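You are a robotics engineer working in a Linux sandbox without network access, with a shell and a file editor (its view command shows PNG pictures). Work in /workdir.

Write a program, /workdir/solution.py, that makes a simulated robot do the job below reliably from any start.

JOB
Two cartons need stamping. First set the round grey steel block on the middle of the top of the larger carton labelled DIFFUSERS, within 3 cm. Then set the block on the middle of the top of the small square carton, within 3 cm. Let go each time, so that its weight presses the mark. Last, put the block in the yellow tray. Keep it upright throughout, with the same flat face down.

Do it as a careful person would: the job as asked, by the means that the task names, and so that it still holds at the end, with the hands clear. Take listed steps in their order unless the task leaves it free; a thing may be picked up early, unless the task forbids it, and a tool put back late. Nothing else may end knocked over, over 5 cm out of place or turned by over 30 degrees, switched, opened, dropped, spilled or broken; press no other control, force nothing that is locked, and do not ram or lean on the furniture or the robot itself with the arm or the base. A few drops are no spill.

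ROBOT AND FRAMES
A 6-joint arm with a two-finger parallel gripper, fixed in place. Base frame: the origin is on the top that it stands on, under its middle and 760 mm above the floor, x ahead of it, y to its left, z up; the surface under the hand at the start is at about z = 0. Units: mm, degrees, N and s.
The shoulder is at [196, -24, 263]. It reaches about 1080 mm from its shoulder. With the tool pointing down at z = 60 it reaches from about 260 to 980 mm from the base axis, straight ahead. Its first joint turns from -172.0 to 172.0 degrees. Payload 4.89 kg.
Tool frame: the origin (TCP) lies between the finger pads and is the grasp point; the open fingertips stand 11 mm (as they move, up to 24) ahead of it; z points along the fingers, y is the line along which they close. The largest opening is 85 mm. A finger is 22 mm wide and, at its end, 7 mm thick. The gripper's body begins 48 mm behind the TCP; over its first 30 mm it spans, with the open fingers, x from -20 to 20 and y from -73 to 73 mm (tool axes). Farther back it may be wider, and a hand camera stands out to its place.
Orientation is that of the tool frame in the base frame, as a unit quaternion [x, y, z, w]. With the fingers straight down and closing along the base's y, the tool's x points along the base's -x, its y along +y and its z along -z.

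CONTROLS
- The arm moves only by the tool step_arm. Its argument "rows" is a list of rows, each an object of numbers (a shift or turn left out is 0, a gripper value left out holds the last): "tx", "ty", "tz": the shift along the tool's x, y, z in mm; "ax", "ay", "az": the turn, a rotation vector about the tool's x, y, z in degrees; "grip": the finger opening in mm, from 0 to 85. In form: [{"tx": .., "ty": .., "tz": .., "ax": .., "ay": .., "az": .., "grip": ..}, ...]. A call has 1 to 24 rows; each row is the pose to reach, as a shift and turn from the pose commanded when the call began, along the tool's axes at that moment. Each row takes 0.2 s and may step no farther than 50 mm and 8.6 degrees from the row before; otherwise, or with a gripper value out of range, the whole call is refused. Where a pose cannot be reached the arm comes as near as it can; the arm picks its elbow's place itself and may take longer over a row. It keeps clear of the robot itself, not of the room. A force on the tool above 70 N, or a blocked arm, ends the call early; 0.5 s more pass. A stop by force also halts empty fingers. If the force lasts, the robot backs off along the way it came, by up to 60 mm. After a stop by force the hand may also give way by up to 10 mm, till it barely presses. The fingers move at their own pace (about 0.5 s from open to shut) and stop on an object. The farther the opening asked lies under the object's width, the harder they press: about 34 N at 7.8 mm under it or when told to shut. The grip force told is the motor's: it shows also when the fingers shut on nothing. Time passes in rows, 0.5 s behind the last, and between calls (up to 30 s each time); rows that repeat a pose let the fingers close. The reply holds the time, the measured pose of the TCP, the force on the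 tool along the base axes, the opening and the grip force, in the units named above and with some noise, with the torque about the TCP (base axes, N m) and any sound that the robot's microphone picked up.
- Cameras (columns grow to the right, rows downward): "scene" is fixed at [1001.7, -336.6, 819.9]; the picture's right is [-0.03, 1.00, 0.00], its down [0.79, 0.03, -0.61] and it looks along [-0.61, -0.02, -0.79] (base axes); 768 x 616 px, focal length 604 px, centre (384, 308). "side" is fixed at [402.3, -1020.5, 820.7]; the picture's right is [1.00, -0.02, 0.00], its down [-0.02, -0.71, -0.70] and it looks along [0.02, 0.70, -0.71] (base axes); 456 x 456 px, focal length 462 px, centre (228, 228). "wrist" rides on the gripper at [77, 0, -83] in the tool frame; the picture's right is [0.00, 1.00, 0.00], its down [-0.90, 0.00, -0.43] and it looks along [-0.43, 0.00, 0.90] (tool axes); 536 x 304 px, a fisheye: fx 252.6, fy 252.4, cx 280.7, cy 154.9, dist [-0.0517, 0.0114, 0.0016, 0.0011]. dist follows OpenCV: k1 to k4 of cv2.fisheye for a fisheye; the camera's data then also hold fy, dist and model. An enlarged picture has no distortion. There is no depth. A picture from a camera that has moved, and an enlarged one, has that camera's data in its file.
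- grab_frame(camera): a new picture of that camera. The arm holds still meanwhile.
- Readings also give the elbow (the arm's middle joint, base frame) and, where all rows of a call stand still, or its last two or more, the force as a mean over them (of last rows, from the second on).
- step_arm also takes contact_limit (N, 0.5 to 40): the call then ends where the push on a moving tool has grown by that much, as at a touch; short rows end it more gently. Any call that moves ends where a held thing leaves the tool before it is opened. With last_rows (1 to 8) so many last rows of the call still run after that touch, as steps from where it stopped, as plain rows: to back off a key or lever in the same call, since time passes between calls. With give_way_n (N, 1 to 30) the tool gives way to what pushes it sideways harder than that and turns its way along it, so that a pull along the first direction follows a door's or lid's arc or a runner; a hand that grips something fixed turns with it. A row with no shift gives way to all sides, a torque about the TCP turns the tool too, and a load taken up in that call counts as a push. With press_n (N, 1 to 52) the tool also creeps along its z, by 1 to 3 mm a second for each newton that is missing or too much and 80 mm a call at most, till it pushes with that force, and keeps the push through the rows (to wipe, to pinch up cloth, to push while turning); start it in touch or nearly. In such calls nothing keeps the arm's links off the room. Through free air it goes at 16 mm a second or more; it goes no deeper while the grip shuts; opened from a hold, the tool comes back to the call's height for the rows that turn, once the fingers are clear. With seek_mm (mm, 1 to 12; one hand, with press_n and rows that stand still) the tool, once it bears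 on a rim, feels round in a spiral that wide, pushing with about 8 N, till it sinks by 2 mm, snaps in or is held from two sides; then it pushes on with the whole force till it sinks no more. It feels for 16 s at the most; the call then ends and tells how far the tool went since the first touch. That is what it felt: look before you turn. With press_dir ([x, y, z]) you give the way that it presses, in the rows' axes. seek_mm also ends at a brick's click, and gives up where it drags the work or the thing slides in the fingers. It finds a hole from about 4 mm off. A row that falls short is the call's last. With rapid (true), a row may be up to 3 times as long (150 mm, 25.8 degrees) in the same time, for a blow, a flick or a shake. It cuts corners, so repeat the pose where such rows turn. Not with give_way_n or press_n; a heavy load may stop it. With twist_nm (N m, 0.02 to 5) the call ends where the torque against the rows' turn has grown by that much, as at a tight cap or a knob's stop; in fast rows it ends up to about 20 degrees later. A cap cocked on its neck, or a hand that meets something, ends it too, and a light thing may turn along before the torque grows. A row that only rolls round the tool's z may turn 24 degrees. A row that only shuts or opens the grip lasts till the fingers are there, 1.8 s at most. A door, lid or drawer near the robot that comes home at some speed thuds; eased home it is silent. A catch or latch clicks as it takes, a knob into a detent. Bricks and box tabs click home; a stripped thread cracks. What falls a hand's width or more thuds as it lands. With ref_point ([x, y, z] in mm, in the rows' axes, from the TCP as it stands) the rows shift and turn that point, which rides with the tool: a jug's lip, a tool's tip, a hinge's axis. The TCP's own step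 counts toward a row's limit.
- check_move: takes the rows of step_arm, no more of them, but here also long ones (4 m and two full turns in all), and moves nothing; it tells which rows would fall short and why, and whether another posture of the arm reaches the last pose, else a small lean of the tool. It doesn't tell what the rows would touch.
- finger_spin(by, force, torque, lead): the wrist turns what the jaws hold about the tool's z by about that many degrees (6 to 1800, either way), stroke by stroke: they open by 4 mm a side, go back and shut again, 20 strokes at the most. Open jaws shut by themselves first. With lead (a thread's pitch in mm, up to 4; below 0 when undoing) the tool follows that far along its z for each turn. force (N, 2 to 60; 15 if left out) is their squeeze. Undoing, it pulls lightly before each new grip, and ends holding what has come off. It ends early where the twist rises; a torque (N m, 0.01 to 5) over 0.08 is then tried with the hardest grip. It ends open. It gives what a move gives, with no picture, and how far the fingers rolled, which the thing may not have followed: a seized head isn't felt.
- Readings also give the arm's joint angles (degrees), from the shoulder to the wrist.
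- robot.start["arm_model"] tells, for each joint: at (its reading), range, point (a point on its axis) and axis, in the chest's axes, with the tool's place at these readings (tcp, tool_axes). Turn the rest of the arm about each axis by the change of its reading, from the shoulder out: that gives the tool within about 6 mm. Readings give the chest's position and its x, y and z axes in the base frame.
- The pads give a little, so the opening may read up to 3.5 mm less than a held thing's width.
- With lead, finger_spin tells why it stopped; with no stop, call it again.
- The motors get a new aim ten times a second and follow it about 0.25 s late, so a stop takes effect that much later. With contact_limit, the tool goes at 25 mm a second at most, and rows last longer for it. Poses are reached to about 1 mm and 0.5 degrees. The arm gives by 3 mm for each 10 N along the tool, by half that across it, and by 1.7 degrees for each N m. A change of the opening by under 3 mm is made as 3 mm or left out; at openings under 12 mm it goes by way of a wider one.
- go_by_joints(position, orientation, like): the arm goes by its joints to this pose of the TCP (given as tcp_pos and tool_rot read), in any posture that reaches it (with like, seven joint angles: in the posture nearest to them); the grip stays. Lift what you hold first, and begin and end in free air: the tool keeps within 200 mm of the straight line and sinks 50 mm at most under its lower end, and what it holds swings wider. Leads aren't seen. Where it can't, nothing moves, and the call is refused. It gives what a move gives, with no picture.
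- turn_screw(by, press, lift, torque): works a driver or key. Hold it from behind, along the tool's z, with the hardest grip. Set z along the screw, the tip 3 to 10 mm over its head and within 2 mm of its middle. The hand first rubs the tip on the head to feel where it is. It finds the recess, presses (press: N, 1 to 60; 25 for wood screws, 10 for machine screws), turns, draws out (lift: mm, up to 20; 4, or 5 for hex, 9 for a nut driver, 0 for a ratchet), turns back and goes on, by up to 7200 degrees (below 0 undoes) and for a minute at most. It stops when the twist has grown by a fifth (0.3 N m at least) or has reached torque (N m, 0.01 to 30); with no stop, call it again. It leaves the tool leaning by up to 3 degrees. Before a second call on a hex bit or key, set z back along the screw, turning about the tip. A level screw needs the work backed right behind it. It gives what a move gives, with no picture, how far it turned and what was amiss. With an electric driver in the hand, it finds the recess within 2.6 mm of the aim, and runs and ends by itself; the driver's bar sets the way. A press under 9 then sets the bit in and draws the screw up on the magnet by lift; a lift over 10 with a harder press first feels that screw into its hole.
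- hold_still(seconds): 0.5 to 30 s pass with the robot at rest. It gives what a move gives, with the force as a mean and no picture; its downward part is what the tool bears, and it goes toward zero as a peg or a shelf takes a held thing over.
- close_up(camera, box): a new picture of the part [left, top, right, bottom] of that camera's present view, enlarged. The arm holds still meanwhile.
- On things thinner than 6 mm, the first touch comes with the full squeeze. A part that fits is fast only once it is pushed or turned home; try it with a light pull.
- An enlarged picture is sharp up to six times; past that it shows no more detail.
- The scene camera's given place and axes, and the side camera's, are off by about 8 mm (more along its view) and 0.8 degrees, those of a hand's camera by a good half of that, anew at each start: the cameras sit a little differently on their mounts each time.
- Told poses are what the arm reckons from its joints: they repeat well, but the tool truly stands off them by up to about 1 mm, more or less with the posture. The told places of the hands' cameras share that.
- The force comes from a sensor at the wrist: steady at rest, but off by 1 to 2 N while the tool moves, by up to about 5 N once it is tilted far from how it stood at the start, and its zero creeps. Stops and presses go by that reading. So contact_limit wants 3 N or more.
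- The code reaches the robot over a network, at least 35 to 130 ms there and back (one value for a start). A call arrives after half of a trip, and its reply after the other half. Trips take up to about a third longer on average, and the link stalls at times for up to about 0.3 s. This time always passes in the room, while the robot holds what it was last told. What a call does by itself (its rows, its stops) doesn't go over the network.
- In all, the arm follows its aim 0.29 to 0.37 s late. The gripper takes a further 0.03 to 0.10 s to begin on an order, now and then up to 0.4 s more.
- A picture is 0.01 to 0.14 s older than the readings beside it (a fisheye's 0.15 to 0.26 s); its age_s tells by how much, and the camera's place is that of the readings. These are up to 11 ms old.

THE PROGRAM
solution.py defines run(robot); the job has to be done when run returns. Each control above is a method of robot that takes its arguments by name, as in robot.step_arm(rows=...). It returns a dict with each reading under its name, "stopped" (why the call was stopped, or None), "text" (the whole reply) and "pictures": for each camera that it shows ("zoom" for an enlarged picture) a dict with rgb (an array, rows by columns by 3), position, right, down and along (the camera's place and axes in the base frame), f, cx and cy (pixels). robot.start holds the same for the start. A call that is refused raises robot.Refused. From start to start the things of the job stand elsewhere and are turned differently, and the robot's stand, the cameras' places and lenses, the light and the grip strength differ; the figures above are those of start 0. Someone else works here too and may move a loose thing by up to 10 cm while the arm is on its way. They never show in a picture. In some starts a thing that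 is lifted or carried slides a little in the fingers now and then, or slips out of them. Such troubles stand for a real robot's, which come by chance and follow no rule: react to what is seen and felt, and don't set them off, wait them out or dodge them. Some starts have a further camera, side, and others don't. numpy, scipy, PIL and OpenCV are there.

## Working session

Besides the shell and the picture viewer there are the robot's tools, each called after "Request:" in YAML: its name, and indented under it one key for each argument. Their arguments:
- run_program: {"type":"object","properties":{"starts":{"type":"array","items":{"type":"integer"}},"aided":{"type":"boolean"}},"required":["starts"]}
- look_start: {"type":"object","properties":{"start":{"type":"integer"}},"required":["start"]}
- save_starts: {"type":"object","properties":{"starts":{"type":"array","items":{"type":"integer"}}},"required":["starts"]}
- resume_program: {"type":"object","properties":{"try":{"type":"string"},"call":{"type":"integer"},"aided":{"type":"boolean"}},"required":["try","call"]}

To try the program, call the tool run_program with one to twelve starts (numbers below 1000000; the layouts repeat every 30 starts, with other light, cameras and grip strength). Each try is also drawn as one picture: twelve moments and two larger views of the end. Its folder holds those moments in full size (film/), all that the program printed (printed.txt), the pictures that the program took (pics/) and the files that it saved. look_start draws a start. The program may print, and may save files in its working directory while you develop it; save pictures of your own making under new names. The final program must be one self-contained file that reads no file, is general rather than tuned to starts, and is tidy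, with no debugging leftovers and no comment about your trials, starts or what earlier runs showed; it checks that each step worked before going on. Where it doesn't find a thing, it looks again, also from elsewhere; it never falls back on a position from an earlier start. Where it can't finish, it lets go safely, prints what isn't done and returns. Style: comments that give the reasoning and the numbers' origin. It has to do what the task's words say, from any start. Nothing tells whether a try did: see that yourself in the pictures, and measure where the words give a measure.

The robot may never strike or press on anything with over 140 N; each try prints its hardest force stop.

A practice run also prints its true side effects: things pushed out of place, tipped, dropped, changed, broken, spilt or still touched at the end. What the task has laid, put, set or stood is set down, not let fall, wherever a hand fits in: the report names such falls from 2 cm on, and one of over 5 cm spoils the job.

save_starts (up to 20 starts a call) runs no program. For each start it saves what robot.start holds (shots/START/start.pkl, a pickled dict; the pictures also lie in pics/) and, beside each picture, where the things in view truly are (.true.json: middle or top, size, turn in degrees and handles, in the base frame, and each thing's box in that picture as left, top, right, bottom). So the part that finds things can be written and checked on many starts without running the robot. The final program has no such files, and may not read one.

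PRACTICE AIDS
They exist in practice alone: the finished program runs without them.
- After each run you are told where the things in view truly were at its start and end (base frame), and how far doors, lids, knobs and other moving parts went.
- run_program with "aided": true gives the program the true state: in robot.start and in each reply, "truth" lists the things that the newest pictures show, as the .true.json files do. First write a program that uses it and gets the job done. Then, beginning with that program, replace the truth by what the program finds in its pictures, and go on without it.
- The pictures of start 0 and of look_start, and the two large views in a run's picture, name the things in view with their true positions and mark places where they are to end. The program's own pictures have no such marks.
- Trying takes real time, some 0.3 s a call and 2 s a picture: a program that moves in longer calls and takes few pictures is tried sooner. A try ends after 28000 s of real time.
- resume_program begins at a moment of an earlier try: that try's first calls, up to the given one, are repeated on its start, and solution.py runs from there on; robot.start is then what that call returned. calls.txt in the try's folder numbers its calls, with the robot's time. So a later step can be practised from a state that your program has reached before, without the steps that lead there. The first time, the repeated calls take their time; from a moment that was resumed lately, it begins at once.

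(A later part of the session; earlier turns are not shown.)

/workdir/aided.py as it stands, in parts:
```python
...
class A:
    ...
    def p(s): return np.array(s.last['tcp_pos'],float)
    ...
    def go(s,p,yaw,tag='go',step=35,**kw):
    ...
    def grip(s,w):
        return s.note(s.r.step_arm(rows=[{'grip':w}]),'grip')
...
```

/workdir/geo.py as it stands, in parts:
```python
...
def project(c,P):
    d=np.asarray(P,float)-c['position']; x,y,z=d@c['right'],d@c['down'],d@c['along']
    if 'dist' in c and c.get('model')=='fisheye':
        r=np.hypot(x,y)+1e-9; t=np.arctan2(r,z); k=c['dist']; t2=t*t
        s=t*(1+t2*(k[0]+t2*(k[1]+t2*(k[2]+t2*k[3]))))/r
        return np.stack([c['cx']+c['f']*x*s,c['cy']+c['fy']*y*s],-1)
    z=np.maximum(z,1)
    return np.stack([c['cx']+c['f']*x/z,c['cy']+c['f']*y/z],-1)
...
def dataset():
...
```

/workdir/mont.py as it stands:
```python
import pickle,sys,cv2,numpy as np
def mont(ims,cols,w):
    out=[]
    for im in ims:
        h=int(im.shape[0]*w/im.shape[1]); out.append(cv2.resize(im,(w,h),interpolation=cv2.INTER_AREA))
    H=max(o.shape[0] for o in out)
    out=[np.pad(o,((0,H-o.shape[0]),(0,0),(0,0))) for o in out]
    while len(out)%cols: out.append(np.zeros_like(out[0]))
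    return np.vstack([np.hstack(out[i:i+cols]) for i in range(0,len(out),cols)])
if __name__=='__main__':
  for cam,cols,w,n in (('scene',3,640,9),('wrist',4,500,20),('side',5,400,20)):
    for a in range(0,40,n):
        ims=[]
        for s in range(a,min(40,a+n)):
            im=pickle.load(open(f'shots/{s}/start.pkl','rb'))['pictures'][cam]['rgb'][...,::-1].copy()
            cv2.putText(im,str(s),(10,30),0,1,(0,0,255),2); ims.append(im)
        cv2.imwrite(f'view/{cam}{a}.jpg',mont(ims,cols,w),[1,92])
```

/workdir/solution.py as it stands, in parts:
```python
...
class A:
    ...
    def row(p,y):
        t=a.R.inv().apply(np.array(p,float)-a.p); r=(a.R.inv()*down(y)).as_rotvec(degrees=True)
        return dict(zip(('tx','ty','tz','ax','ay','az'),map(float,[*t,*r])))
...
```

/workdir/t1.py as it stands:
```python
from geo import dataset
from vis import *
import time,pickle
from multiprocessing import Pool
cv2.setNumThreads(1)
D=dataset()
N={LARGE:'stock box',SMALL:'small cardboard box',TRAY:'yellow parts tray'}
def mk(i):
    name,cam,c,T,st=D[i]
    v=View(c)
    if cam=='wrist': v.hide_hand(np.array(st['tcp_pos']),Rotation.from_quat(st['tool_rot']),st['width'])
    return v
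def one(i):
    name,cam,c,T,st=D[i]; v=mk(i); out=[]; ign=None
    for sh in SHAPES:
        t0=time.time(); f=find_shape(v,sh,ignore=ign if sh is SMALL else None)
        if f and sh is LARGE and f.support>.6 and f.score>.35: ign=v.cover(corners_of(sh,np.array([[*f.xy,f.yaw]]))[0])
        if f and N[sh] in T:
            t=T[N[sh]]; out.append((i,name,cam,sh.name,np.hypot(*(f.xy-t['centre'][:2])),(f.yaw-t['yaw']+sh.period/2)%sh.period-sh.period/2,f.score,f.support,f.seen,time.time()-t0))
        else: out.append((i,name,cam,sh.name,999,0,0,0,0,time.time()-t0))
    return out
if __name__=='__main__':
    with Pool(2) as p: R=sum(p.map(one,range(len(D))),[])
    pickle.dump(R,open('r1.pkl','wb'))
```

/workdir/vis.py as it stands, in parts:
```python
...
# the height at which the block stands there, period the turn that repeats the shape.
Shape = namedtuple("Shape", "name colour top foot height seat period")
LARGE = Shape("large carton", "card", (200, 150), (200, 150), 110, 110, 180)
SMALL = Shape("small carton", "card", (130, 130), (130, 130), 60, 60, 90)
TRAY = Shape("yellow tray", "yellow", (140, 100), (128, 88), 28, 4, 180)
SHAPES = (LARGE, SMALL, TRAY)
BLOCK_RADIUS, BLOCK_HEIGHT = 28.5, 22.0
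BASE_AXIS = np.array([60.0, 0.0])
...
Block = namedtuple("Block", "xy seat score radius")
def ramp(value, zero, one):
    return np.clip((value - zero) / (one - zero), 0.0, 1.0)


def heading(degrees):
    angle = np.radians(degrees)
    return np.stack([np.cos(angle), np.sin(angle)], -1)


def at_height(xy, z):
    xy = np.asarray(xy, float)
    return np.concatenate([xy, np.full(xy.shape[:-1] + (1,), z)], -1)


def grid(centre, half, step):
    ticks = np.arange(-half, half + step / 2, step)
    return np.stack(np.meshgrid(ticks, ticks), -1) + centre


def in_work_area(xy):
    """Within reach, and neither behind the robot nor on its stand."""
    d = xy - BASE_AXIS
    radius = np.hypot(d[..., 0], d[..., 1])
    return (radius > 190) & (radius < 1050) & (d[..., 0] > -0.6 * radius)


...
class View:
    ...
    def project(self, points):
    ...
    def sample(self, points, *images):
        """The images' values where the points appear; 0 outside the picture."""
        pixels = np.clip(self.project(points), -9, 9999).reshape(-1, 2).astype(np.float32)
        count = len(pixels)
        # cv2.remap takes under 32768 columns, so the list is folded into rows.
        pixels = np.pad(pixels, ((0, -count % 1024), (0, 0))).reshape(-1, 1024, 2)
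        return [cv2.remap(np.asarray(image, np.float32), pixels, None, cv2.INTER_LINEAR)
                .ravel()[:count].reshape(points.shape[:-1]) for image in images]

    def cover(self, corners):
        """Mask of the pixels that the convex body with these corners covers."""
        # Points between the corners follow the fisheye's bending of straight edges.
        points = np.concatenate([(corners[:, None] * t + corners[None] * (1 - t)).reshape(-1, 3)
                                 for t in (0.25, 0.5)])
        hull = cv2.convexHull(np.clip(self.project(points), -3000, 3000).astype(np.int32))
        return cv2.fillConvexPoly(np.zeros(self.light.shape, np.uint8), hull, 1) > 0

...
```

```bash
cd /workdir; cat >> vis.py <<'E'


# ------------------------------------------------------------------ the block
SPOKES = heading(np.arange(0, 360, 15))


def rim_contrast(view, spots, z, radius, gap, spokes=SPOKES):
    """How clearly the block's rim shows on each spoke (0 to 1), and whether the spoke is in sight."""
    maps = view.light, view.warm, view.visible
    inner, outer = (view.sample(at_height(spots[:, None] + spokes * (radius + g), z), *maps) for g in (-gap, gap))
    # The ground top is lighter than the block's side and shadow, and greyer than card or tray.
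    contrast = np.maximum((inner[0] - outer[0]) / 0.2, (outer[1] - inner[1]) / 0.35)
    return contrast, inner[2] * outer[2]


def find_block(view, seat, spots):
    z = seat + BLOCK_HEIGHT
    spots = spots.reshape(-1, 2)
    warm, seen = view.sample(at_height(spots, z), view.warm, view.visible)
    spots = spots[(seen > 0.5) & (np.abs(warm + 0.08) < 0.3) & in_work_area(spots)]
    if not len(spots):
        return None
    score = []
    for part in np.array_split(spots, len(spots) // 20000 + 1):
        contrast, seen = rim_contrast(view, part, z, BLOCK_RADIUS, 4.5, SPOKES[::2])
        score.append((np.clip(contrast, -0.5, 1) * seen).mean(1))
    score = np.concatenate(score)
    found = []
    for _ in range(6):
        spot = spots[score.argmax()]
        score[np.linalg.norm(spots - spot, axis=1) < 12] = -9
        found.append(measure_block(view, seat, spot))
    return max(found, key=lambda block: block.score)


def measure_block(view, seat, spot):
    z = seat + BLOCK_HEIGHT
    pixel = np.linalg.norm(at_height(spot, z) - view.eye) / view.cam["f"]
    gap = max(1.5, 1.5 * pixel)
    spokes = heading(np.arange(0, 360, 7.5))
    radius = BLOCK_RADIUS
    for span in (6, 3, 2):
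        radii = radius + np.linspace(-span, span, 25)
        contrast, seen = rim_contrast(view, np.tile(spot, (len(radii), 1)), z, radii[:, None, None], gap, spokes)
        contrast = contrast * (seen.min(0) > 0.9)
        reach, strength = radii[contrast.argmax(0)], np.clip(contrast.max(0), 0, 1)
        system = np.c_[spokes, np.ones(len(spokes))]
        fit = np.zeros(3)
        weight = strength
        for _ in range(5):
            fit = np.linalg.solve(system.T @ (system * weight[:, None]) + 0.3 * np.eye(3),
                                  system.T @ (weight * (reach - BLOCK_RADIUS)))
            weight = strength / (1 + ((system @ fit + BLOCK_RADIUS - reach) / (0.5 * gap)) ** 2)
        spot, radius = spot + fit[:2], BLOCK_RADIUS + np.clip(fit[2], -5, 5)
    contrast, seen = rim_contrast(view, spot[None], z, radius, gap, spokes)
    rim = (np.clip(contrast, -0.5, 1) * seen).mean()
    face = grid(np.zeros(2), 22, 2).reshape(-1, 2)
    face = face[np.hypot(*face.T) < radius - 6]
    light, warm = view.sample(at_height(spot + face, z), view.light, view.warm)
    global DBG
    DBG=(rim,light.std(),np.median(warm),warm.std(),np.median(light)-np.median(view.light),radius)
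    score = rim * ramp(light.std(), 0.02, 0.05) * ramp(np.abs(warm + 0.08).mean(), 0.3, 0.18) * ramp(abs(radius - BLOCK_RADIUS), 5, 2.5)
    return Block(spot, seat, float(score), radius)
E
cat > t2.py <<'E'
from t1 import *
import vis
def one(i):
    name,cam,c,T,st=D[i]; v=mk(i); t=T['steel bench block']; seat=t['foot_top_z'][0]
    if st['width']<62 or min(abs(seat-s) for s in (0,4,60,110))>2.5: return None
    seat=min((0,4,60,110),key=lambda s:abs(s-seat))
    t0=time.time(); G=grid(BASE_AXIS,1050,4).reshape(-1,2)
    b=find_block(v,seat,G); dt=time.time()-t0
    o=find_block(v,seat,G[np.linalg.norm(G-t['centre'][:2],axis=1)>70]); measure_block(v,seat,o.xy); od=vis.DBG
    m=measure_block(v,seat,np.array(t['centre'][:2])) if np.hypot(*(b.xy-t['centre'][:2]))>40 else measure_block(v,seat,b.xy)
    e=Rotation.from_quat(st['tool_rot']).inv().apply([*(b.xy-t['centre'][:2]),0])
    return dict(i=i,name=name,cam=cam,err=np.hypot(*e[:2]),e=e[:2],score=b.score,rad=b.radius,other=o.score,oxy=o.xy,od=od,dbg=vis.DBG,dt=dt,seat=seat,h=st['tcp_pos'][2]-seat,off=np.hypot(*(np.array(st['tcp_pos'][:2])-t['centre'][:2])))
if __name__=='__main__':
    with Pool(2) as p: R=[r for r in p.map(one,range(len(D))) if r]
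    pickle.dump(R,open('r2.pkl','wb'))
E
cat > a2.py <<'E'
import pickle,numpy as np
R=pickle.load(open('r2.pkl','rb'))
np.set_printoptions(precision=2,suppress=True,linewidth=200)
for lab,f in (('scene',lambda r:r['cam']=='scene' and '.' not in r['name']),('side',lambda r:r['cam']=='side' and '.' not in r['name']),('wrist0',lambda r:r['cam']=='wrist' and '.' not in r['name']),('wrist',lambda r:r['cam']=='wrist' and '.' in r['name'])):
    r=[x for x in R if f(x)]; ok=[x for x in r if x['err']<40]
    print(lab,len(r),len(ok),'score',np.percentile([x['score'] for x in ok],[0,5,20,50]),'other',np.percentile([x['other'] for x in r],[50,90,100]),'dt',max(x['dt'] for x in r))
    print(np.percentile([x['dbg'] for x in ok],[0,5,50,95,100],axis=0))
    if lab!='wrist0': print(' miss',[(x['name'],int(x['err']),round(x['score'],2)) for x in r if x['err']>=40])
    print(' low',[(x['name'],round(x['score'],2)) for x in sorted(ok,key=lambda x:x['score'])[:5]])
    for x in sorted(r,key=lambda x:-x['other'])[:3]: print(' other',x['name'],round(x['other'],2),x['oxy'],np.array(x['od']))
E
export OMP_NUM_THREADS=1 OPENBLAS_NUM_THREADS=1; time python3 t2.py; python3 a2.py
```

```text
scene 40 40 score [0.7  0.86 0.91 0.99] other [0.59 0.69 0.74] dt 0.25099754333496094
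[[ 0.7   0.08 -0.15  0.    0.14 27.04]
 [ 0.86  0.09 -0.1   0.    0.15 27.06]
 [ 0.99  0.12 -0.07  0.01  0.27 27.54]
 [ 1.    0.13 -0.04  0.02  0.38 28.22]
 [ 1.    0.14 -0.03  0.03  0.45 28.63]]
 miss []
 low [('10', 0.7), ('23', 0.79), ('11', 0.86), ('9', 0.87), ('36', 0.88)]
 other 11 0.74 [-442.97  700.13] [ 0.74  0.61 -0.01  0.05  0.25 26.19]
 other 4 0.72 [544.34 -15.18] [ 0.68  0.12 -0.    0.05 -1.27 26.64]
 other 34 0.72 [ 427.66 -679.09] [ 0.71  0.29  0.06  0.02  0.18 30.91]
side 40 38 score [0.76 0.87 0.94 0.98] other [0.67 0.77 0.91] dt 0.33432531356811523
[[ 0.76  0.07 -0.17  0.    0.09 27.03]
 [ 0.87  0.08 -0.14  0.    0.13 27.12]
 [ 0.98  0.1  -0.07  0.01  0.26 27.58]
 [ 1.    0.13 -0.04  0.01  0.32 28.12]
 [ 1.    0.14 -0.03  0.02  0.37 28.8 ]]
 miss [('4', 1077, 0.91), ('8', 533, 0.89)]
 low [('27', 0.76), ('7', 0.87), ('11', 0.87), ('28', 0.88), ('25', 0.91)]
 other 4 0.91 [-209.08  414.95] [ 0.88  0.28  0.03  0.01 -0.42 28.08]
 other 8 0.89 [489.11 649.  ] [ 0.88  0.41 -0.    0.02 -0.61 27.82]
 other 5 0.79 [ 353.58 -500.21] [ 0.79  0.21  0.08  0.02  0.33 27.61]
wrist0 40 32 score [0.47 0.68 0.81 0.94] other [0.58 0.71 0.78] dt 0.27359724044799805
[[ 0.47  0.04 -0.1   0.    0.11 26.13]
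 [ 0.68  0.05 -0.09  0.    0.12 26.52]
 [ 0.94  0.09 -0.06  0.01  0.3  27.36]
 [ 0.99  0.12 -0.03  0.02  0.38 28.01]
 [ 1.    1.01 -0.01  0.02  0.39 29.06]]
 low [('34', 0.47), ('12', 0.68), ('31', 0.69), ('22', 0.76), ('1', 0.76)]
 other 0 0.78 [ 265.1  -567.24] [ 0.78  0.15  0.03  0.02  0.22 26.91]
 other 16 0.77 [ 647.19 -374.35] [ 0.77  0.13  0.03  0.02  0.32 28.89]
 other 32 0.75 [ 414.24 -603.06] [ 0.75  0.17  0.03  0.02  0.3  26.08]
wrist 258 257 score [0.38 0.57 0.92 1.  ] other [0.35 0.51 0.68] dt 0.1856706142425537
[[ 0.55  0.11 -0.18  0.01 -0.31 24.75]
 [ 0.65  0.12 -0.13  0.01 -0.08 25.67]
 [ 1.    0.16 -0.06  0.01  0.16 26.79]
 [ 1.    0.32 -0.03  0.02  0.27 28.26]
 [ 1.    1.37 -0.02  0.03  0.53 28.79]]
 miss [('6.6at', 85, 0.32)]
 low [('11.6at', 0.38), ('21.30at', 0.49), ('21.14at', 0.52), ('21.6at', 0.52), ('6.28low', 0.54)]
 other 23.25mid 0.68 [524.09 456.46] [ 0.67  0.35  0.07  0.02  0.34 26.56]
 other 23.22after 0.67 [525.18 455.52] [ 0.65  0.34  0.07  0.02  0.36 26.45]
 other 4.24high 0.67 [ 460.34 -617.15] [ 0.65  0.21  0.06  0.02  0.26 26.19]
real	1m4.705s
user	1m43.565s
sys	0m12.725s
```

```bash
cd /workdir; python3 - <<'E'
import pickle,numpy as np,collections
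R=pickle.load(open('r2.pkl','rb'))
np.set_printoptions(precision=1,suppress=True,linewidth=200)
G=collections.defaultdict(lambda:collections.defaultdict(list))
for r in R:
    if r['cam']=='wrist' and '.' in r['name'] and r['off']<8:
        s,t=r['name'].split('.'); t=t.lstrip('0123456789')
        G[s][t].append([*r['e'],r['rad']])
for s,g in G.items():
    print(s,*[f"{t}{np.median(g[t],0)}±{np.std(g[t],0)[:2].max():.1f}" for t in ('high','mid','low','at') if g[t]])
from t1 import *
from mont import mont
ims=[]
for n in ('11.6at','21.30at','21.14at','6.28low','6.6at','23.22after'):
    r=[x for x in R if x['name']==n and x['cam']=='wrist'][0]; v=mk(r['i']); c,T=D[r['i']][2:4]
    im=c['rgb'][...,::-1].copy(); im[v.visible==0,2]=120
    t=T['steel bench block']
    for p in v.project(at_height(t['centre'][:2]+SPOKES*28.5,t['foot_top_z'][1])): cv2.circle(im,tuple(p.round().astype(int).tolist()),1,(0,255,0))
    ims.append(im)
for n in ('19.7over','25.9over3','4.27over'):
    i=[i for i,d in enumerate(D) if d[0]==n and d[1]=='wrist']
    if i: v=mk(i[0]); im=D[i[0]][2]['rgb'][...,::-1].copy(); im[v.visible==0,2]=120; ims.append(im)
cv2.imwrite('view/a.jpg',mont(ims,3,536),[1,92])
E
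```

```text
1 high[ 2.2  1.6 27.3]±0.4 mid[ 3.4  1.8 26.7]±0.6 low[ 4.5  1.6 26.3]±0.3 at[ 6.5  1.2 25.5]±0.4
11 high[-2.   5.6 26.8]±0.3 mid[-1.1  5.8 26.3]±0.3 low[-0.   6.2 25.8]±0.6 at[ 6.1  6.3 27.5]±2.3
12 high[ 7.9 -5.  27.7]±0.5 mid[ 7.  -4.2 27.7]±0.6 low[ 6.5 -3.9 28. ]±0.6 at[ 5.6 -3.6 28.1]±0.5
15 high[-2.9 -2.2 27.2]±0.4 mid[-1.9 -2.3 26.9]±0.6 low[-1.4 -2.4 26.7]±0.6 at[ 0.3 -2.4 26.4]±0.7
19 high[ 2.2  3.9 27. ]±0.5 mid[ 2.6  3.6 26.8]±0.4 low[ 3.4  3.7 26.5]±0.2 at[ 4.9  3.5 26.1]±0.5
21 high[ 3.3  0.2 26.7]±0.4 mid[ 4.2  1.7 26.5]±0.4 low[ 5.1  2.6 26. ]±0.3 at[ 6.9  3.  25.1]±0.5
23 high[ 0.7  5.4 27.2]±0.6 mid[ 0.2  5.2 27.1]±0.3 low[ 0.3  5.7 26.9]±0.5 at[ 0.7  5.5 26.6]±0.4
25 high[ 4.7 -0.  27.8]±0.8 mid[ 4.8  0.2 28. ]±0.7 low[ 3.8  0.3 28.1]±0.7 at[ 2.8  0.9 28.7]±1.0
26 high[ 1.9  1.5 27.3]±0.6 mid[ 1.8  2.  27.2]±0.4 low[ 1.9  2.2 27. ]±0.6 at[ 2.   2.  26.4]±0.3
4 high[ 1.1  1.6 27.8]±0.6 mid[-0.   1.8 27.9]±0.5 low[-0.4  2.  28.2]±0.5 at[-1.3  2.2 28.6]±0.5
6 high[ 1.5 -0.3 26.5]±0.2 mid[ 2.8  0.6 26.1]±0.1 low[ 3.8  0.7 26.1]±0.1 at[ 3.8  0.8 26.1]±33.5
7 high[ 6.3 -2.9 27. ]±0.4 mid[ 5.  -3.3 27.1]±1.1 low[ 5.8 -3.2 26.5]±0.5 at[ 7.1 -3.4 26.4]±1.5
```

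View /workdir/view/a.jpg

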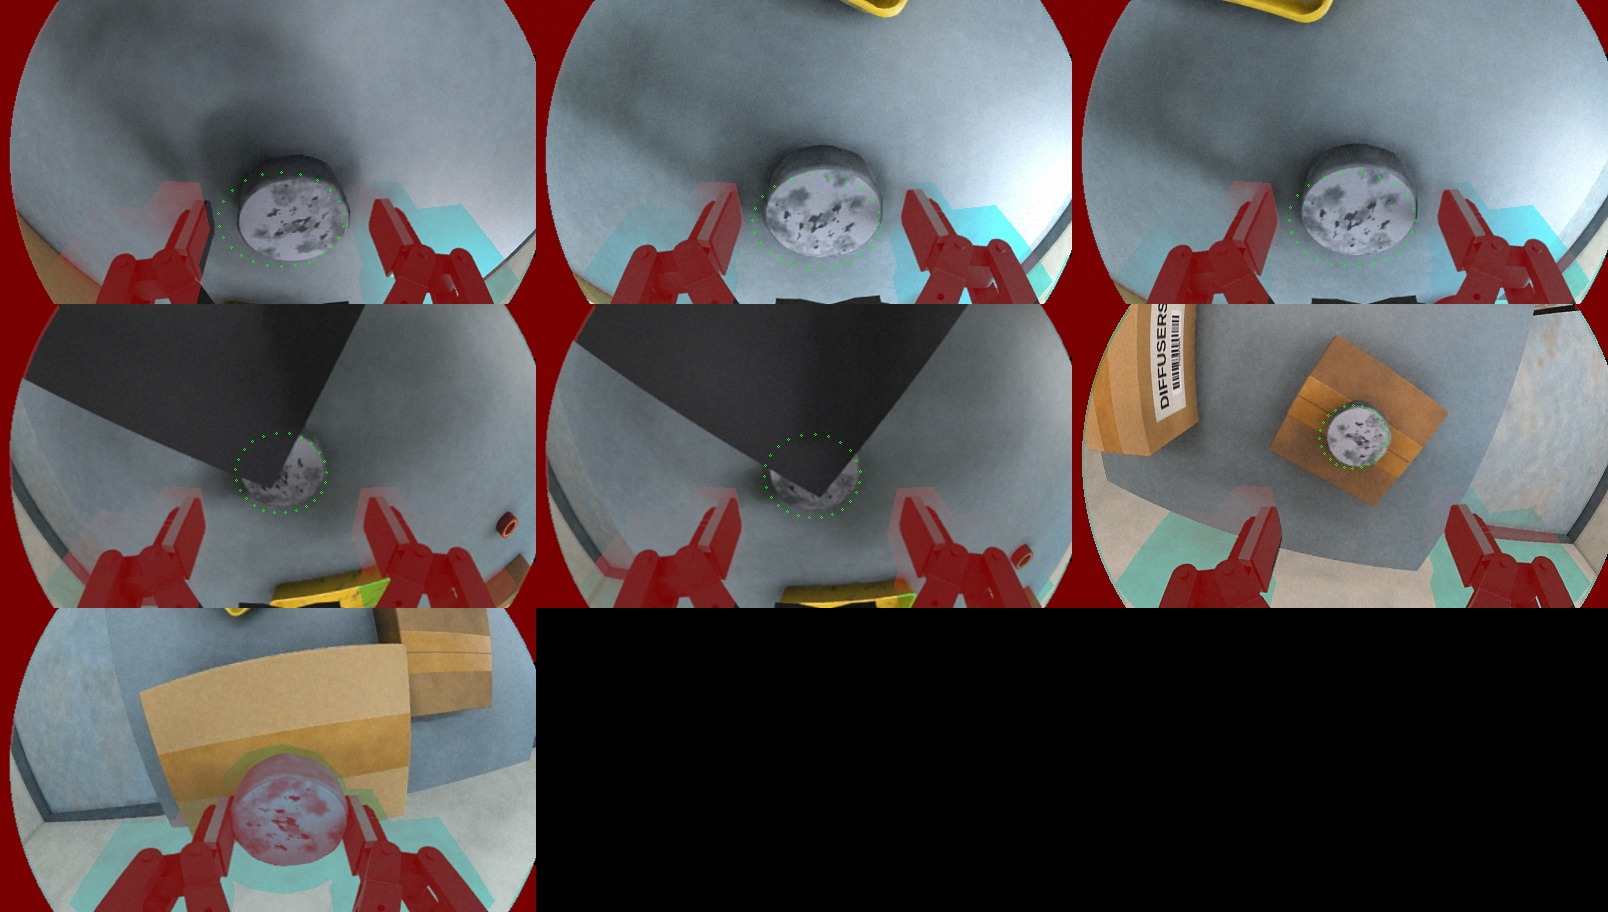

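```bash
cd /workdir; python3 - <<'E'
from geo import *
from mont import mont
ims=[]
for s,cam,ax in ((23,'scene',1),(22,'scene',1),(8,'side',0),(8,'scene',0)):
    d=pickle.load(open(f'shots/{s}/start.pkl','rb')); c=d['pictures'][cam]
    U,Z=np.meshgrid(np.arange(-130,130,.6),np.arange(180,-40,-.6))
    P=np.zeros(U.shape+(3,))+d['tcp_pos']; P[...,ax]+=U; P[...,2]+=Z
    uv=project(c,P).astype(np.float32)
    im=cv2.remap(c['rgb'],uv[...,0],uv[...,1],cv2.INTER_CUBIC)[...,::-1]; im=(255*(im/255.)**.6).astype(np.uint8).copy()
    for g in range(-125,130,25): k=int((g+130)/.6); cv2.line(im,(k,0),(k,400),(0,0,255) if g==0 else (0,200,0),1)
    for g in range(-25,180,25): k=int((180-g)/.6); cv2.line(im,(0,k),(440,k),(0,0,255) if g==0 else (0,200,0),1)
    ims.append(im)
cv2.imwrite('view/a.jpg',mont(ims,4,434))
E
```

```text
(no output)
```

View /workdir/view/a.jpg

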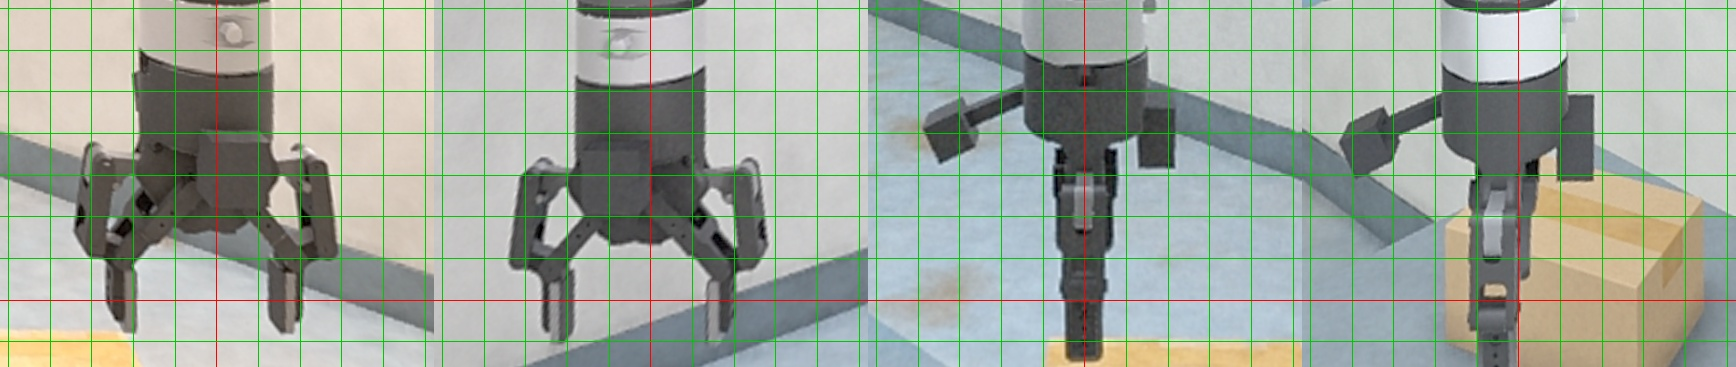

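```bash
cd /workdir; cat > main.py <<'E'
"""Stamp two cartons with the steel block, then put the block in the yellow tray.

The fixed cameras tell roughly where things are; the wrist camera measures them
from above, just before the hand goes down and again after it has let go. All
ways down are made by touch. Units: mm, degrees, N; positions in the base frame.
"""
import math
from collections import namedtuple

import cv2
import numpy as np
from scipy.optimize import least_squares
from scipy.spatial.transform import Rotation

# top and foot: length and width at the upper and lower end; seat: the height at
# which the block stands there; period: the turn after which the shape repeats.
Shape = namedtuple("Shape", "name colour top foot height seat period")
# score: share of the outline that shows as a colour edge; seen: share that is in sight.
Fit = namedtuple("Fit", "xy yaw score seen")
Block = namedtuple("Block", "xy seat score seen")
# yaw: the way the wrist camera faces; lean: tilt about the closing line, top away from the camera.
Pose = namedtuple("Pose", "xyz yaw lean")

# The things' own dimensions. The two cartons are told apart by them.
LARGE = Shape("large carton", "card", (200, 150), (200, 150), 110, 110, 180)
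SMALL = Shape("small carton", "card", (130, 130), (130, 130), 60, 60, 90)
TRAY = Shape("yellow tray", "yellow", (140, 100), (128, 88), 28, 4, 180)
TARGETS = (LARGE, SMALL, TRAY)
BLOCK_RADIUS, BLOCK_HEIGHT = 28.5, 22.0
FACE_RADIUS = 27.3  # the block's bright top face, inside its chamfer

# The robot's own build: its first joint's axis and the plate that it is bolted to.
BASE_AXIS = np.array([60.0, 0.0])
PLATE = Shape("plate", None, (280, 355), (280, 355), 105, None, 180)
PLATE_FIT = Fit(np.array([0.0, -25.0]), 0.0, 1.0, 1.0)
ROOMY_RADIUS = 340  # closer to the axis, wrist and elbow come near the robot's body

TRAVEL_Z = 190   # a carried block clears the large carton by over 50 mm
FREE_Z = 150     # down to here, the fingertips stay 25 mm above the tallest thing
GRIP_Z = 23      # TCP over the seat: the fingertips, 20 ahead when gripping, just clear it
PAUSE_Z = 45     # last look this far above the grip: fingers and block still clear the tray's rim
OPENING = 76     # 9 mm of play on each side of the block, and the fingers still fit into the tray
TOLERANCE = 20   # the task allows 30 mm from the middle; 10 are kept for measuring error

# Scores from which a find is trusted. Look-alikes (stool, label) stay below them.
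SHAPE_SURE, BLOCK_SURE = 0.5, 0.8
BLOCK_FAIR = 0.55  # enough where the block is already expected


class Unfinished(Exception):
    """The job cannot go on."""


class Slipped(Exception):
    """The block has left the fingers."""


# ------------------------------------------------------------------- geometry

def ramp(value, zero, one):
    return np.clip((value - zero) / (one - zero), 0.0, 1.0)


def wrap(degrees):
    return (degrees + 180) % 360 - 180


def distance(a, b):
    return np.linalg.norm(np.subtract(a, b), axis=-1)


def heading(degrees):
    angle = np.radians(degrees)
    return np.stack([np.cos(angle), np.sin(angle)], -1)


def bearing(points):
    """Direction of the points as seen from the first joint."""
    return np.degrees(np.arctan2(points[..., 1] - BASE_AXIS[1], points[..., 0] - BASE_AXIS[0]))


def at_height(xy, z):
    xy = np.asarray(xy, float)
    return np.concatenate([xy, np.full(xy.shape[:-1] + (1,), z)], -1)


def disc(centre, radius, step):
    """Grid points that fill a circle."""
    ticks = np.arange(-radius, radius + step / 2, step)
    points = np.stack(np.meshgrid(ticks, ticks), -1).reshape(-1, 2)
    return points[distance(points, 0) <= radius] + centre


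def work_area(step):
    """Grid points within reach, leaving out the robot's foot and what lies behind it."""
    points = disc(BASE_AXIS, 1000, step)
    return points[(distance(points, BASE_AXIS) > 190) & (np.abs(bearing(points)) < 125)]


def lattice(xs, ys, zs):
    return np.array([[x, y, z] for x in xs for y in ys for z in zs], float)


def beyond_outline(shape, fit, xy):
    """How far the points lie outside the shape as seen from above; negative inside."""
    local = (xy - fit.xy) @ heading([fit.yaw, fit.yaw + 90]).T
    over = np.abs(local) - np.array(shape.top) / 2
    return distance(np.maximum(over, 0), 0) + np.minimum(over.max(-1), 0)


def corners_of(shape, poses):
    """The eight corners (0-3 top, 4-7 foot) for each pose (x, y, yaw)."""
    signs = np.array([[1, 1], [-1, 1], [-1, -1], [1, -1]])
    local = np.concatenate([signs * shape.top, signs * shape.foot]) / 2
    along, across = heading(poses[:, 2])[:, None], heading(poses[:, 2] + 90)[:, None]
    corners = at_height(poses[:, None, :2] + local[:, :1] * along + local[:, 1:] * across, 0.0)
    corners[:, :4, 2] = shape.height
    return corners


def orientation(yaw, lean):
    return Rotation.from_euler("ZY", [yaw, 180 + lean], degrees=True)


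# ------------------------------------------------------------------- pictures

class View:
    """A picture with its camera model and the colour maps that the finders use."""

    def __init__(self, picture):
        self.lens = picture
        self.eye = np.array(picture["position"], float)
        self.axes = np.array([picture["right"], picture["down"], picture["along"]], float)
        self.fisheye = picture.get("model") == "fisheye"
        # Logarithms make colour ratios independent of brightness; the 8 tames the grain in black.
        log = np.log(cv2.GaussianBlur(np.asarray(picture["rgb"], np.float32), (0, 0), 0.7) + 8)
        light, red, warm = log.mean(2), log[..., 0] - log[..., 1], log[..., 0] - log[..., 2]
        self.visible = np.ones(light.shape, np.float32)
        if self.fisheye:
            border = cv2.morphologyEx((light < 2.7).astype(np.uint8), cv2.MORPH_OPEN, np.ones((5, 5)))
            self.visible[cv2.dilate(border, np.ones((7, 7))) > 0] = 0
        # Table, floor and walls are a bluish grey, so their median tells the exposure
        # and most of the colour cast.
        grey = (np.abs(warm) < 0.35) & (light > 3.8)
        if grey.any():
            light -= np.median(light[grey])
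            red -= 0.7 * np.median(red[grey]) + 0.035
            warm -= 0.7 * np.median(warm[grey]) + 0.05
        self.light, self.warm = light, warm
        # Warmth: steel -0.08, table and walls under 0.15, card 0.6, tray over 0.8.
        # Hue: tray 0.2, card 0.35 to 0.5, red things over 0.6.
        hue = red / np.maximum(warm, 0.05)
        self.colours = {
            "card": ramp(warm, 0.15, 0.4) * ramp(hue, 0.27, 0.34) * ramp(hue, 0.72, 0.6),
            "yellow": ramp(warm, 0.25, 0.65) * ramp(hue, 0.35, 0.28),
        }

    def project(self, points):
        x, y, z = np.moveaxis((points - self.eye) @ self.axes.T, -1, 0)
        lens = self.lens
        if self.fisheye:
            off_axis = np.hypot(x, y) + 1e-9
            angle = np.minimum(np.arctan2(off_axis, z), 1.5)
            scale = angle * np.polyval([*lens["dist"][::-1], 1], angle ** 2) / off_axis
        else:
            scale = 1 / np.maximum(z, 1)
        return np.stack([lens["cx"] + lens["f"] * x * scale,
                         lens["cy"] + lens.get("fy", lens["f"]) * y * scale], -1)

    def sample(self, points, *images):
        """The images' values where the points appear; 0 outside the picture."""
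        pixels = np.clip(self.project(points), -9, 9999).reshape(-1, 2).astype(np.float32)
        count = len(pixels)
        # cv2.remap takes fewer than 32768 columns, so the list is folded into rows.
        pixels = np.pad(pixels, ((0, -count % 1024), (0, 0))).reshape(-1, 1024, 2)
        return [cv2.remap(np.asarray(image, np.float32), pixels, None, cv2.INTER_LINEAR)
                .ravel()[:count].reshape(points.shape[:-1]) for image in images]

    def cover(self, corners):
        """Mask of the pixels that the convex body with these corners covers."""
        # Points between the corners follow the fisheye's bending of straight edges.
        points = np.concatenate([(corners[:, None] * t + corners[None] * (1 - t)).reshape(-1, 3)
                                 for t in (0.1, 0.25, 0.5)])
        points = points[(points - self.eye) @ self.axes[2] > 1]
        mask = np.zeros(self.light.shape, np.uint8)
        if len(points):
            hull = cv2.convexHull(np.clip(self.project(points), -3000, 3000).astype(np.int32))
            cv2.fillConvexPoly(mask, hull, 1)
        return mask > 0

    def cover_shape(self, shape, fit):
        return self.cover(corners_of(shape, at_height([fit.xy], fit.yaw))[0])

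    def hide_robot(self, position, rotation, width, holding):
        """Mark what fingers, held block and plate hide, with a few mm to spare."""
        inner, parts = width / 2, []
        for side in (-1, 1):
            parts.append(lattice((-15, 15), (side * (inner - 4), side * (inner + 16)), (-30, 24 - width / 10)))
            parts.append(lattice((-20, 20), (side * (inner - 6), side * (inner + 36)), (-60, -14)))
        if holding:
            ring = heading(np.arange(0, 360, 30)) * (BLOCK_RADIUS + 6)
            parts.append(np.concatenate([at_height(ring, -5), at_height(ring, 30)]))
        for part in parts:
            self.visible[self.cover(position + rotation.apply(part))] = 0
        self.visible[self.cover(corners_of(PLATE, at_height([PLATE_FIT.xy], 0))[0, :4])] = 0


# ----------------------------------------------------- finding cartons and tray

# A box's edges as two corners and the two faces that meet there (0-3 sides, 4 top, 5 underside),
# and its faces as three corners in the order that gives an outward normal.
EDGES = np.array([(i, (i + 1) % 4, i, 4) for i in range(4)]
                 + [(4 + i, 4 + (i + 1) % 4, i, 5) for i in range(4)]
                 + [(i, 4 + i, (i - 1) % 4, i) for i in range(4)])
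FACES = np.array([(i, 4 + i, (i + 1) % 4) for i in range(4)] + [(0, 1, 3), (4, 7, 5)])


def rate_poses(view, shape, poses, visible, gaps, per_edge):
    """Score and seen share of each pose (x, y, yaw).

    At the right pose the shape's colour lies just inside its silhouette and not
    just outside it (gaps: how many mm to either side), and it fills the top.
    """
    corners = corners_of(shape, poses)
    a, b, c = (corners[:, FACES[:, i]] for i in range(3))
    facing = (np.cross(b - a, c - a) * (view.eye - a)).sum(-1) > 0
    on_silhouette = facing[:, EDGES[:, 2]] != facing[:, EDGES[:, 3]]
    start, end = corners[:, EDGES[:, 0]], corners[:, EDGES[:, 1]]
    outward = np.cross(end - start, start - view.eye)
    outward /= distance(outward, 0)[..., None] + 1e-9
    outward *= np.sign((outward * (start - corners.mean(1, keepdims=True))).sum(-1, keepdims=True))
    # An edge counts by its length as the camera sees it.
    weight = on_silhouette * distance(*((p - view.eye) / distance(p, view.eye)[..., None] for p in (start, end)))
    weight = (weight / (weight.sum(1, keepdims=True) + 1e-9))[..., None] / per_edge / len(gaps)
    points = start[:, :, None] + ((np.arange(per_edge) + 0.5) / per_edge)[:, None] * (end - start)[:, :, None]
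    colour, score, seen = view.colours[shape.colour], 0, 0
    for gap in gaps:
        inside, inside_seen = view.sample(points - gap * outward[:, :, None], colour, visible)
        outside, outside_seen = view.sample(points + gap * outward[:, :, None], colour, visible)
        share = weight * inside_seen * outside_seen
        score = score + (share * (inside - outside)).sum((1, 2))
        seen = seen + share.sum((1, 2))
    # The top is probed towards its corners, since the block may stand in its middle.
    middle = corners[:, :4].mean(1, keepdims=True)
    top = np.concatenate([middle + part * (corners[:, :4] - middle) for part in (0.55, 0.75)], 1)
    filled, top_seen = view.sample(top, colour, visible)
    return score - 0.5 * (top_seen * (1 - filled)).mean(1), seen


def find_shape(view, shape, spots, taken=None):
    """The best fit of the shape with its middle near one of the spots; taken masks pixels to leave out."""
    visible = view.visible if taken is None else view.visible * ~taken
    probes = at_height(spots[:, None] + heading(np.arange(0, 360, 45)) * (min(shape.top) / 2 - 12), shape.height)
    filled, seen = view.sample(probes, view.colours[shape.colour], visible)
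    spots = spots[((filled * seen).sum(1) > 2) & (((1 - filled) * seen).sum(1) < 4.5)]
    if not len(spots):
        return None
    poses = np.concatenate([at_height(spots, yaw) for yaw in range(0, shape.period, 10)])
    rough = np.concatenate([rate_poses(view, shape, part, visible, (10,), 3)[0]
                            for part in np.array_split(poses, len(poses) // 4000 + 1)])
    # Climb from the three best separate places, in ever finer steps.
    moves, fits = lattice(*[(0, -1, 1)] * 3) * (1, 1, 0.6), []
    for _ in range(3):
        pose = poses[rough.argmax()]
        rough[distance(poses[:, :2], pose[:2]) < 25] = -9
        for step in (6, 3, 1.5, 0.7):
            for _ in range(8):
                score, seen = rate_poses(view, shape, pose + moves * step, visible, (1.5, 4, 9), 8)
                best = score.argmax()
                pose = pose + moves[best] * step
                if best == 0:
                    break
        fits.append(Fit(pose[:2], pose[2], score[best], seen[best]))
    return best_of(fits)


def best_of(finds):
    return max((find for find in finds if find), key=lambda find: find.score, default=None)


# ------------------------------------------------------------ finding the block

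def rim_contrast(view, spots, seat, radius, gap, spokes):
    """How clearly the top face's rim shows on each spoke (1 is clear), and whether it is in sight."""
    inner, outer = (view.sample(at_height(spots[:, None] + spokes * (radius + side), seat + BLOCK_HEIGHT),
                                view.light, view.warm, view.visible) for side in (-gap, gap))
    # The face is lighter than the block's side and shadow, and greyer than card or tray.
    return np.maximum((inner[0] - outer[0]) / 0.2, (outer[1] - inner[1]) / 0.35), inner[2] * outer[2]


def measure_block(view, seat, spot):
    """Fit a circle to the rim near the spot, and rate how much it looks like the block's face."""
    pixel = distance(at_height(spot, seat + BLOCK_HEIGHT), view.eye) / view.lens["f"]
    gap = max(1.5, 1.5 * pixel)
    spokes = heading(np.arange(0, 360, 7.5))
    system = at_height(spokes, 1.0)
    radius = FACE_RADIUS
    for span in (5, 3, 2):
        radii = radius + np.linspace(-span, span, 25)
        contrast, seen = rim_contrast(view, np.tile(spot, (25, 1)), seat, radii[:, None, None], gap, spokes)
        contrast = contrast * (seen.min(0) > 0.9)
        excess = radii[contrast.argmax(0)] - FACE_RADIUS
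        weight = strength = np.clip(contrast.max(0), 0, 1)
        # Reweighting drops the spokes that caught a stain instead of the rim.
        for _ in range(5):
            fit = np.linalg.solve(system.T @ (system * weight[:, None]) + 0.3 * np.eye(3),
                                  system.T @ (weight * excess))
            weight = strength / (1 + ((system @ fit - excess) / (0.5 * gap)) ** 2)
        spot, radius = spot + fit[:2], FACE_RADIUS + np.clip(fit[2], -5, 5)
    contrast, seen = rim_contrast(view, spot[None], seat, radius, gap, spokes)
    light, warm, face_seen = view.sample(at_height(disc(spot, radius - 6, 2), seat + BLOCK_HEIGHT),
                                         view.light, view.warm, view.visible)
    light, warm = light[face_seen > 0.9], warm[face_seen > 0.9]
    if len(light) < 20:
        return Block(spot, seat, 0.0, seen.mean())
    # The face is grey, no darker than the table and mottled (spread 0.05 to 0.2): not plain
    # like the table, not black on white like a label. Its size confirms the seat's height.
    likeness = (ramp(np.abs(warm + 0.08).mean(), 0.26, 0.12) * ramp(np.median(light), -0.7, -0.35)
                * ramp(light.std(), 0.02, 0.05) * ramp(light.std(), 0.36, 0.22)
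                * ramp(abs(radius - FACE_RADIUS), 5, 2.5))
    return Block(spot, seat, (np.clip(contrast, -0.5, 1) * seen).mean() * likeness, seen.mean())


def find_block(view, seat, spots):
    """The best candidate for a block that stands at this height near one of the spots."""
    if len(spots):
        warm, seen = view.sample(at_height(spots, seat + BLOCK_HEIGHT), view.warm, view.visible)
        spots = spots[(seen > 0.5) & (np.abs(warm + 0.08) < 0.3)]
    if not len(spots):
        return None
    rough = []
    for part in np.array_split(spots, len(spots) // 20000 + 1):
        contrast, seen = rim_contrast(view, part, seat, FACE_RADIUS, 4.0, heading(np.arange(0, 360, 22.5)))
        rough.append((np.clip(contrast, -0.5, 1) * seen).mean(1))
    rough, finds = np.concatenate(rough), []
    for _ in range(10):
        spot = spots[rough.argmax()]
        rough[distance(spots, spot) < 10] = -9
        finds.append(measure_block(view, seat, spot))
    return best_of(finds)


def fit_mount(sightings):
    """The wrist camera's error on its mount, from sightings (eye, tool rotation, block) of one spot.

    The error turns with the hand and the block does not, which separates the two.
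    Returns the shift and the turn in the tool frame, and the disagreement left in mm.
    """
    def scatter(error):
        places = []
        for eye, tool, block in sightings:
            top = at_height(block.xy, block.seat + BLOCK_HEIGHT)
            ray = (tool * Rotation.from_rotvec(error[3:], degrees=True) * tool.inv()).apply(top - eye)
            origin = eye + tool.apply(error[:3])
            places.append((origin + ray * (top[2] - origin[2]) / ray[2])[:2])
        return places - np.mean(places, 0)

    # A sighting is good to about 0.4 mm; the mount is stated to be off by some 4 mm and 0.4 degrees.
    error = least_squares(lambda e: np.r_[scatter(e).ravel() / 0.4, e[:3] / 4, e[3:] / 0.4], np.zeros(6)).x
    return error[:3], Rotation.from_rotvec(error[3:], degrees=True), distance(scatter(error), 0).max()


# --------------------------------------------------------------------- the arm

def path(start, goal, step, turn):
    """Poses from start to goal, at most step mm and turn degrees apart."""
    t = np.linspace(0, 1, 401)
    xyz = start.xyz + t[:, None] * (goal.xyz - start.xyz)
    # Straight, so that a carried block stays over the table, but round the robot's body.
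    radius = distance(xyz[:, :2], BASE_AXIS)
    least = np.interp(t, (0, 1), np.minimum(radius[[0, -1]], ROOMY_RADIUS))
    xyz[:, :2] = BASE_AXIS + (xyz[:, :2] - BASE_AXIS) * np.maximum(least / radius, 1)[:, None]
    # Turning relative to the arm's bearing keeps the last joint away from its ends.
    around = bearing(xyz)
    yaw = around + np.interp(t, (0, 1), wrap(np.array([start.yaw, goal.yaw]) - around[[0, -1]]))
    lean = np.interp(t, (0, 1), (start.lean, goal.lean))
    effort = np.maximum(distance(xyz[1:], xyz[:-1]) / step, np.hypot(np.diff(yaw), np.diff(lean)) / turn)
    effort = np.r_[0, np.cumsum(effort + 1e-9)]
    marks = np.linspace(0, effort[-1], math.ceil(effort[-1]) + 1)[1:]
    table = np.stack([np.interp(marks, effort, column) for column in (*xyz.T, yaw, lean)], 1)
    return [Pose(row[:3], row[3], row[4]) for row in table]


def raised(pose, z):
    return pose._replace(xyz=at_height(pose.xyz[:2], z))


class Arm:
    """Moves to poses in the base frame, and the grip."""

    def __init__(self, robot):
        self.robot = robot
        self.holding = False
        self.read(robot.start)

    def read(self, reply):
        self.position = np.array(reply["tcp_pos"], float)
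        self.rotation = Rotation.from_quat(reply["tool_rot"])
        self.width = reply["width"]
        if self.holding and not self.spans_block():
            self.holding = False
            raise Slipped

    def spans_block(self):
        # The opening reads up to 3.5 mm less than the block's 57 mm.
        return 52 < self.width < 60

    @property
    def pose(self):
        x, y, _ = self.rotation.apply([0, 1, 0])
        lean = math.degrees(math.asin(self.rotation.apply([1, 0, 0])[2]))
        return Pose(self.position, math.degrees(math.atan2(-x, y)), lean)

    def rows(self, poses):
        back = self.rotation.inv()
        return [dict(zip(("tx", "ty", "tz", "ax", "ay", "az"),
                         back.apply(pose.xyz - self.position).tolist()
                         + (back * orientation(pose.yaw, pose.lean)).as_rotvec(degrees=True).tolist()))
                for pose in poses]

    def move(self, goal, step=35, **guard):
        """True if the goal was reached with no stop. Rows stay under the limits of 50 mm and 8.6 degrees."""
        poses = path(self.pose, goal, step, 7.2)
        for first in range(0, len(poses), 24):
            part = poses[first:first + 24]
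            reply = self.robot.step_arm(rows=self.rows(part), **guard)
            self.read(reply)
            if reply["stopped"] or distance(self.position, part[-1].xyz) > 6:
                return False
        return True

    def rise(self, z=TRAVEL_Z):
        """Straight up, if the hand is lower than z."""
        return self.position[2] > z - 5 or self.move(raised(self.pose, z), step=25)

    def travel(self, goal):
        return self.rise(min(TRAVEL_Z, goal.xyz[2])) and self.move(goal)

    def lower(self, goal):
        """Down to the goal: briskly while above all things, then ready to stop at a touch."""
        if goal.xyz[2] < FREE_Z < self.position[2] - 20 and not self.holding:
            self.move(raised(goal, FREE_Z), step=25)
        return self.move(goal, step=10, contact_limit=6)

    def can_reach(self, goal):
        """Whether the arm can come down on this pose from the travel height."""
        above = raised(goal, TRAVEL_Z)
        poses = path(self.pose, above, 150, 45) + path(above, goal, 50, 45)
        return "short" not in self.robot.check_move(rows=self.rows(poses[-24:]))["text"]

    def open(self, width=OPENING):
        self.holding = False
        self.read(self.robot.step_arm(rows=[{"grip": width}]))

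    def close(self):
        self.read(self.robot.step_arm(rows=[{"grip": 0}]))
        self.holding = self.spans_block()
        return self.holding


# ------------------------------------------------------------ choosing the grip

def grip_pose(xy, seat, yaw, lean):
    """The pose whose pads meet the middle of a block that stands there."""
    # The pads bear on the block 10 mm ahead of the TCP; leaning dips a corner of the 22 mm wide finger.
    pads = at_height(xy, seat + GRIP_Z - 10 + 11 * abs(math.sin(math.radians(lean))))
    return Pose(pads - orientation(yaw, lean).apply([0, 0, 10]), yaw, lean)


# Low-hanging points of the hand in the tool frame.
HAND = np.concatenate([
    lattice((-11, 0, 11), np.outer((-1, 1), (OPENING / 2, OPENING / 2 + 12)).ravel(), (18,)),  # fingertips
    lattice((-15, 15), (-OPENING / 2 - 35, -40, 40, OPENING / 2 + 35), (-28,)),                # finger links
    lattice((-58, -38, 38), (-22, 22), (-75,)),                                                # body
    lattice((60, 100), (-18, 18), (-72,)),                                                     # camera
])


def crowding(pose, obstacles, clutter):
    """0 if the hand has 30 mm of room all round; 1 for each thing that it touches, and more for cutting in."""
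    points = pose.xyz + orientation(pose.yaw, pose.lean).apply(HAND)
    gaps = []
    for shape, fit in obstacles:
        sideways = beyond_outline(shape, fit, points[:, :2])
        if shape is TRAY:
            # Only its sloping wall, the outer 8 mm, is in the way.
            sideways = np.abs(sideways + 4) - 4
        gaps.append(np.maximum(sideways, points[:, 2] - shape.height).min())
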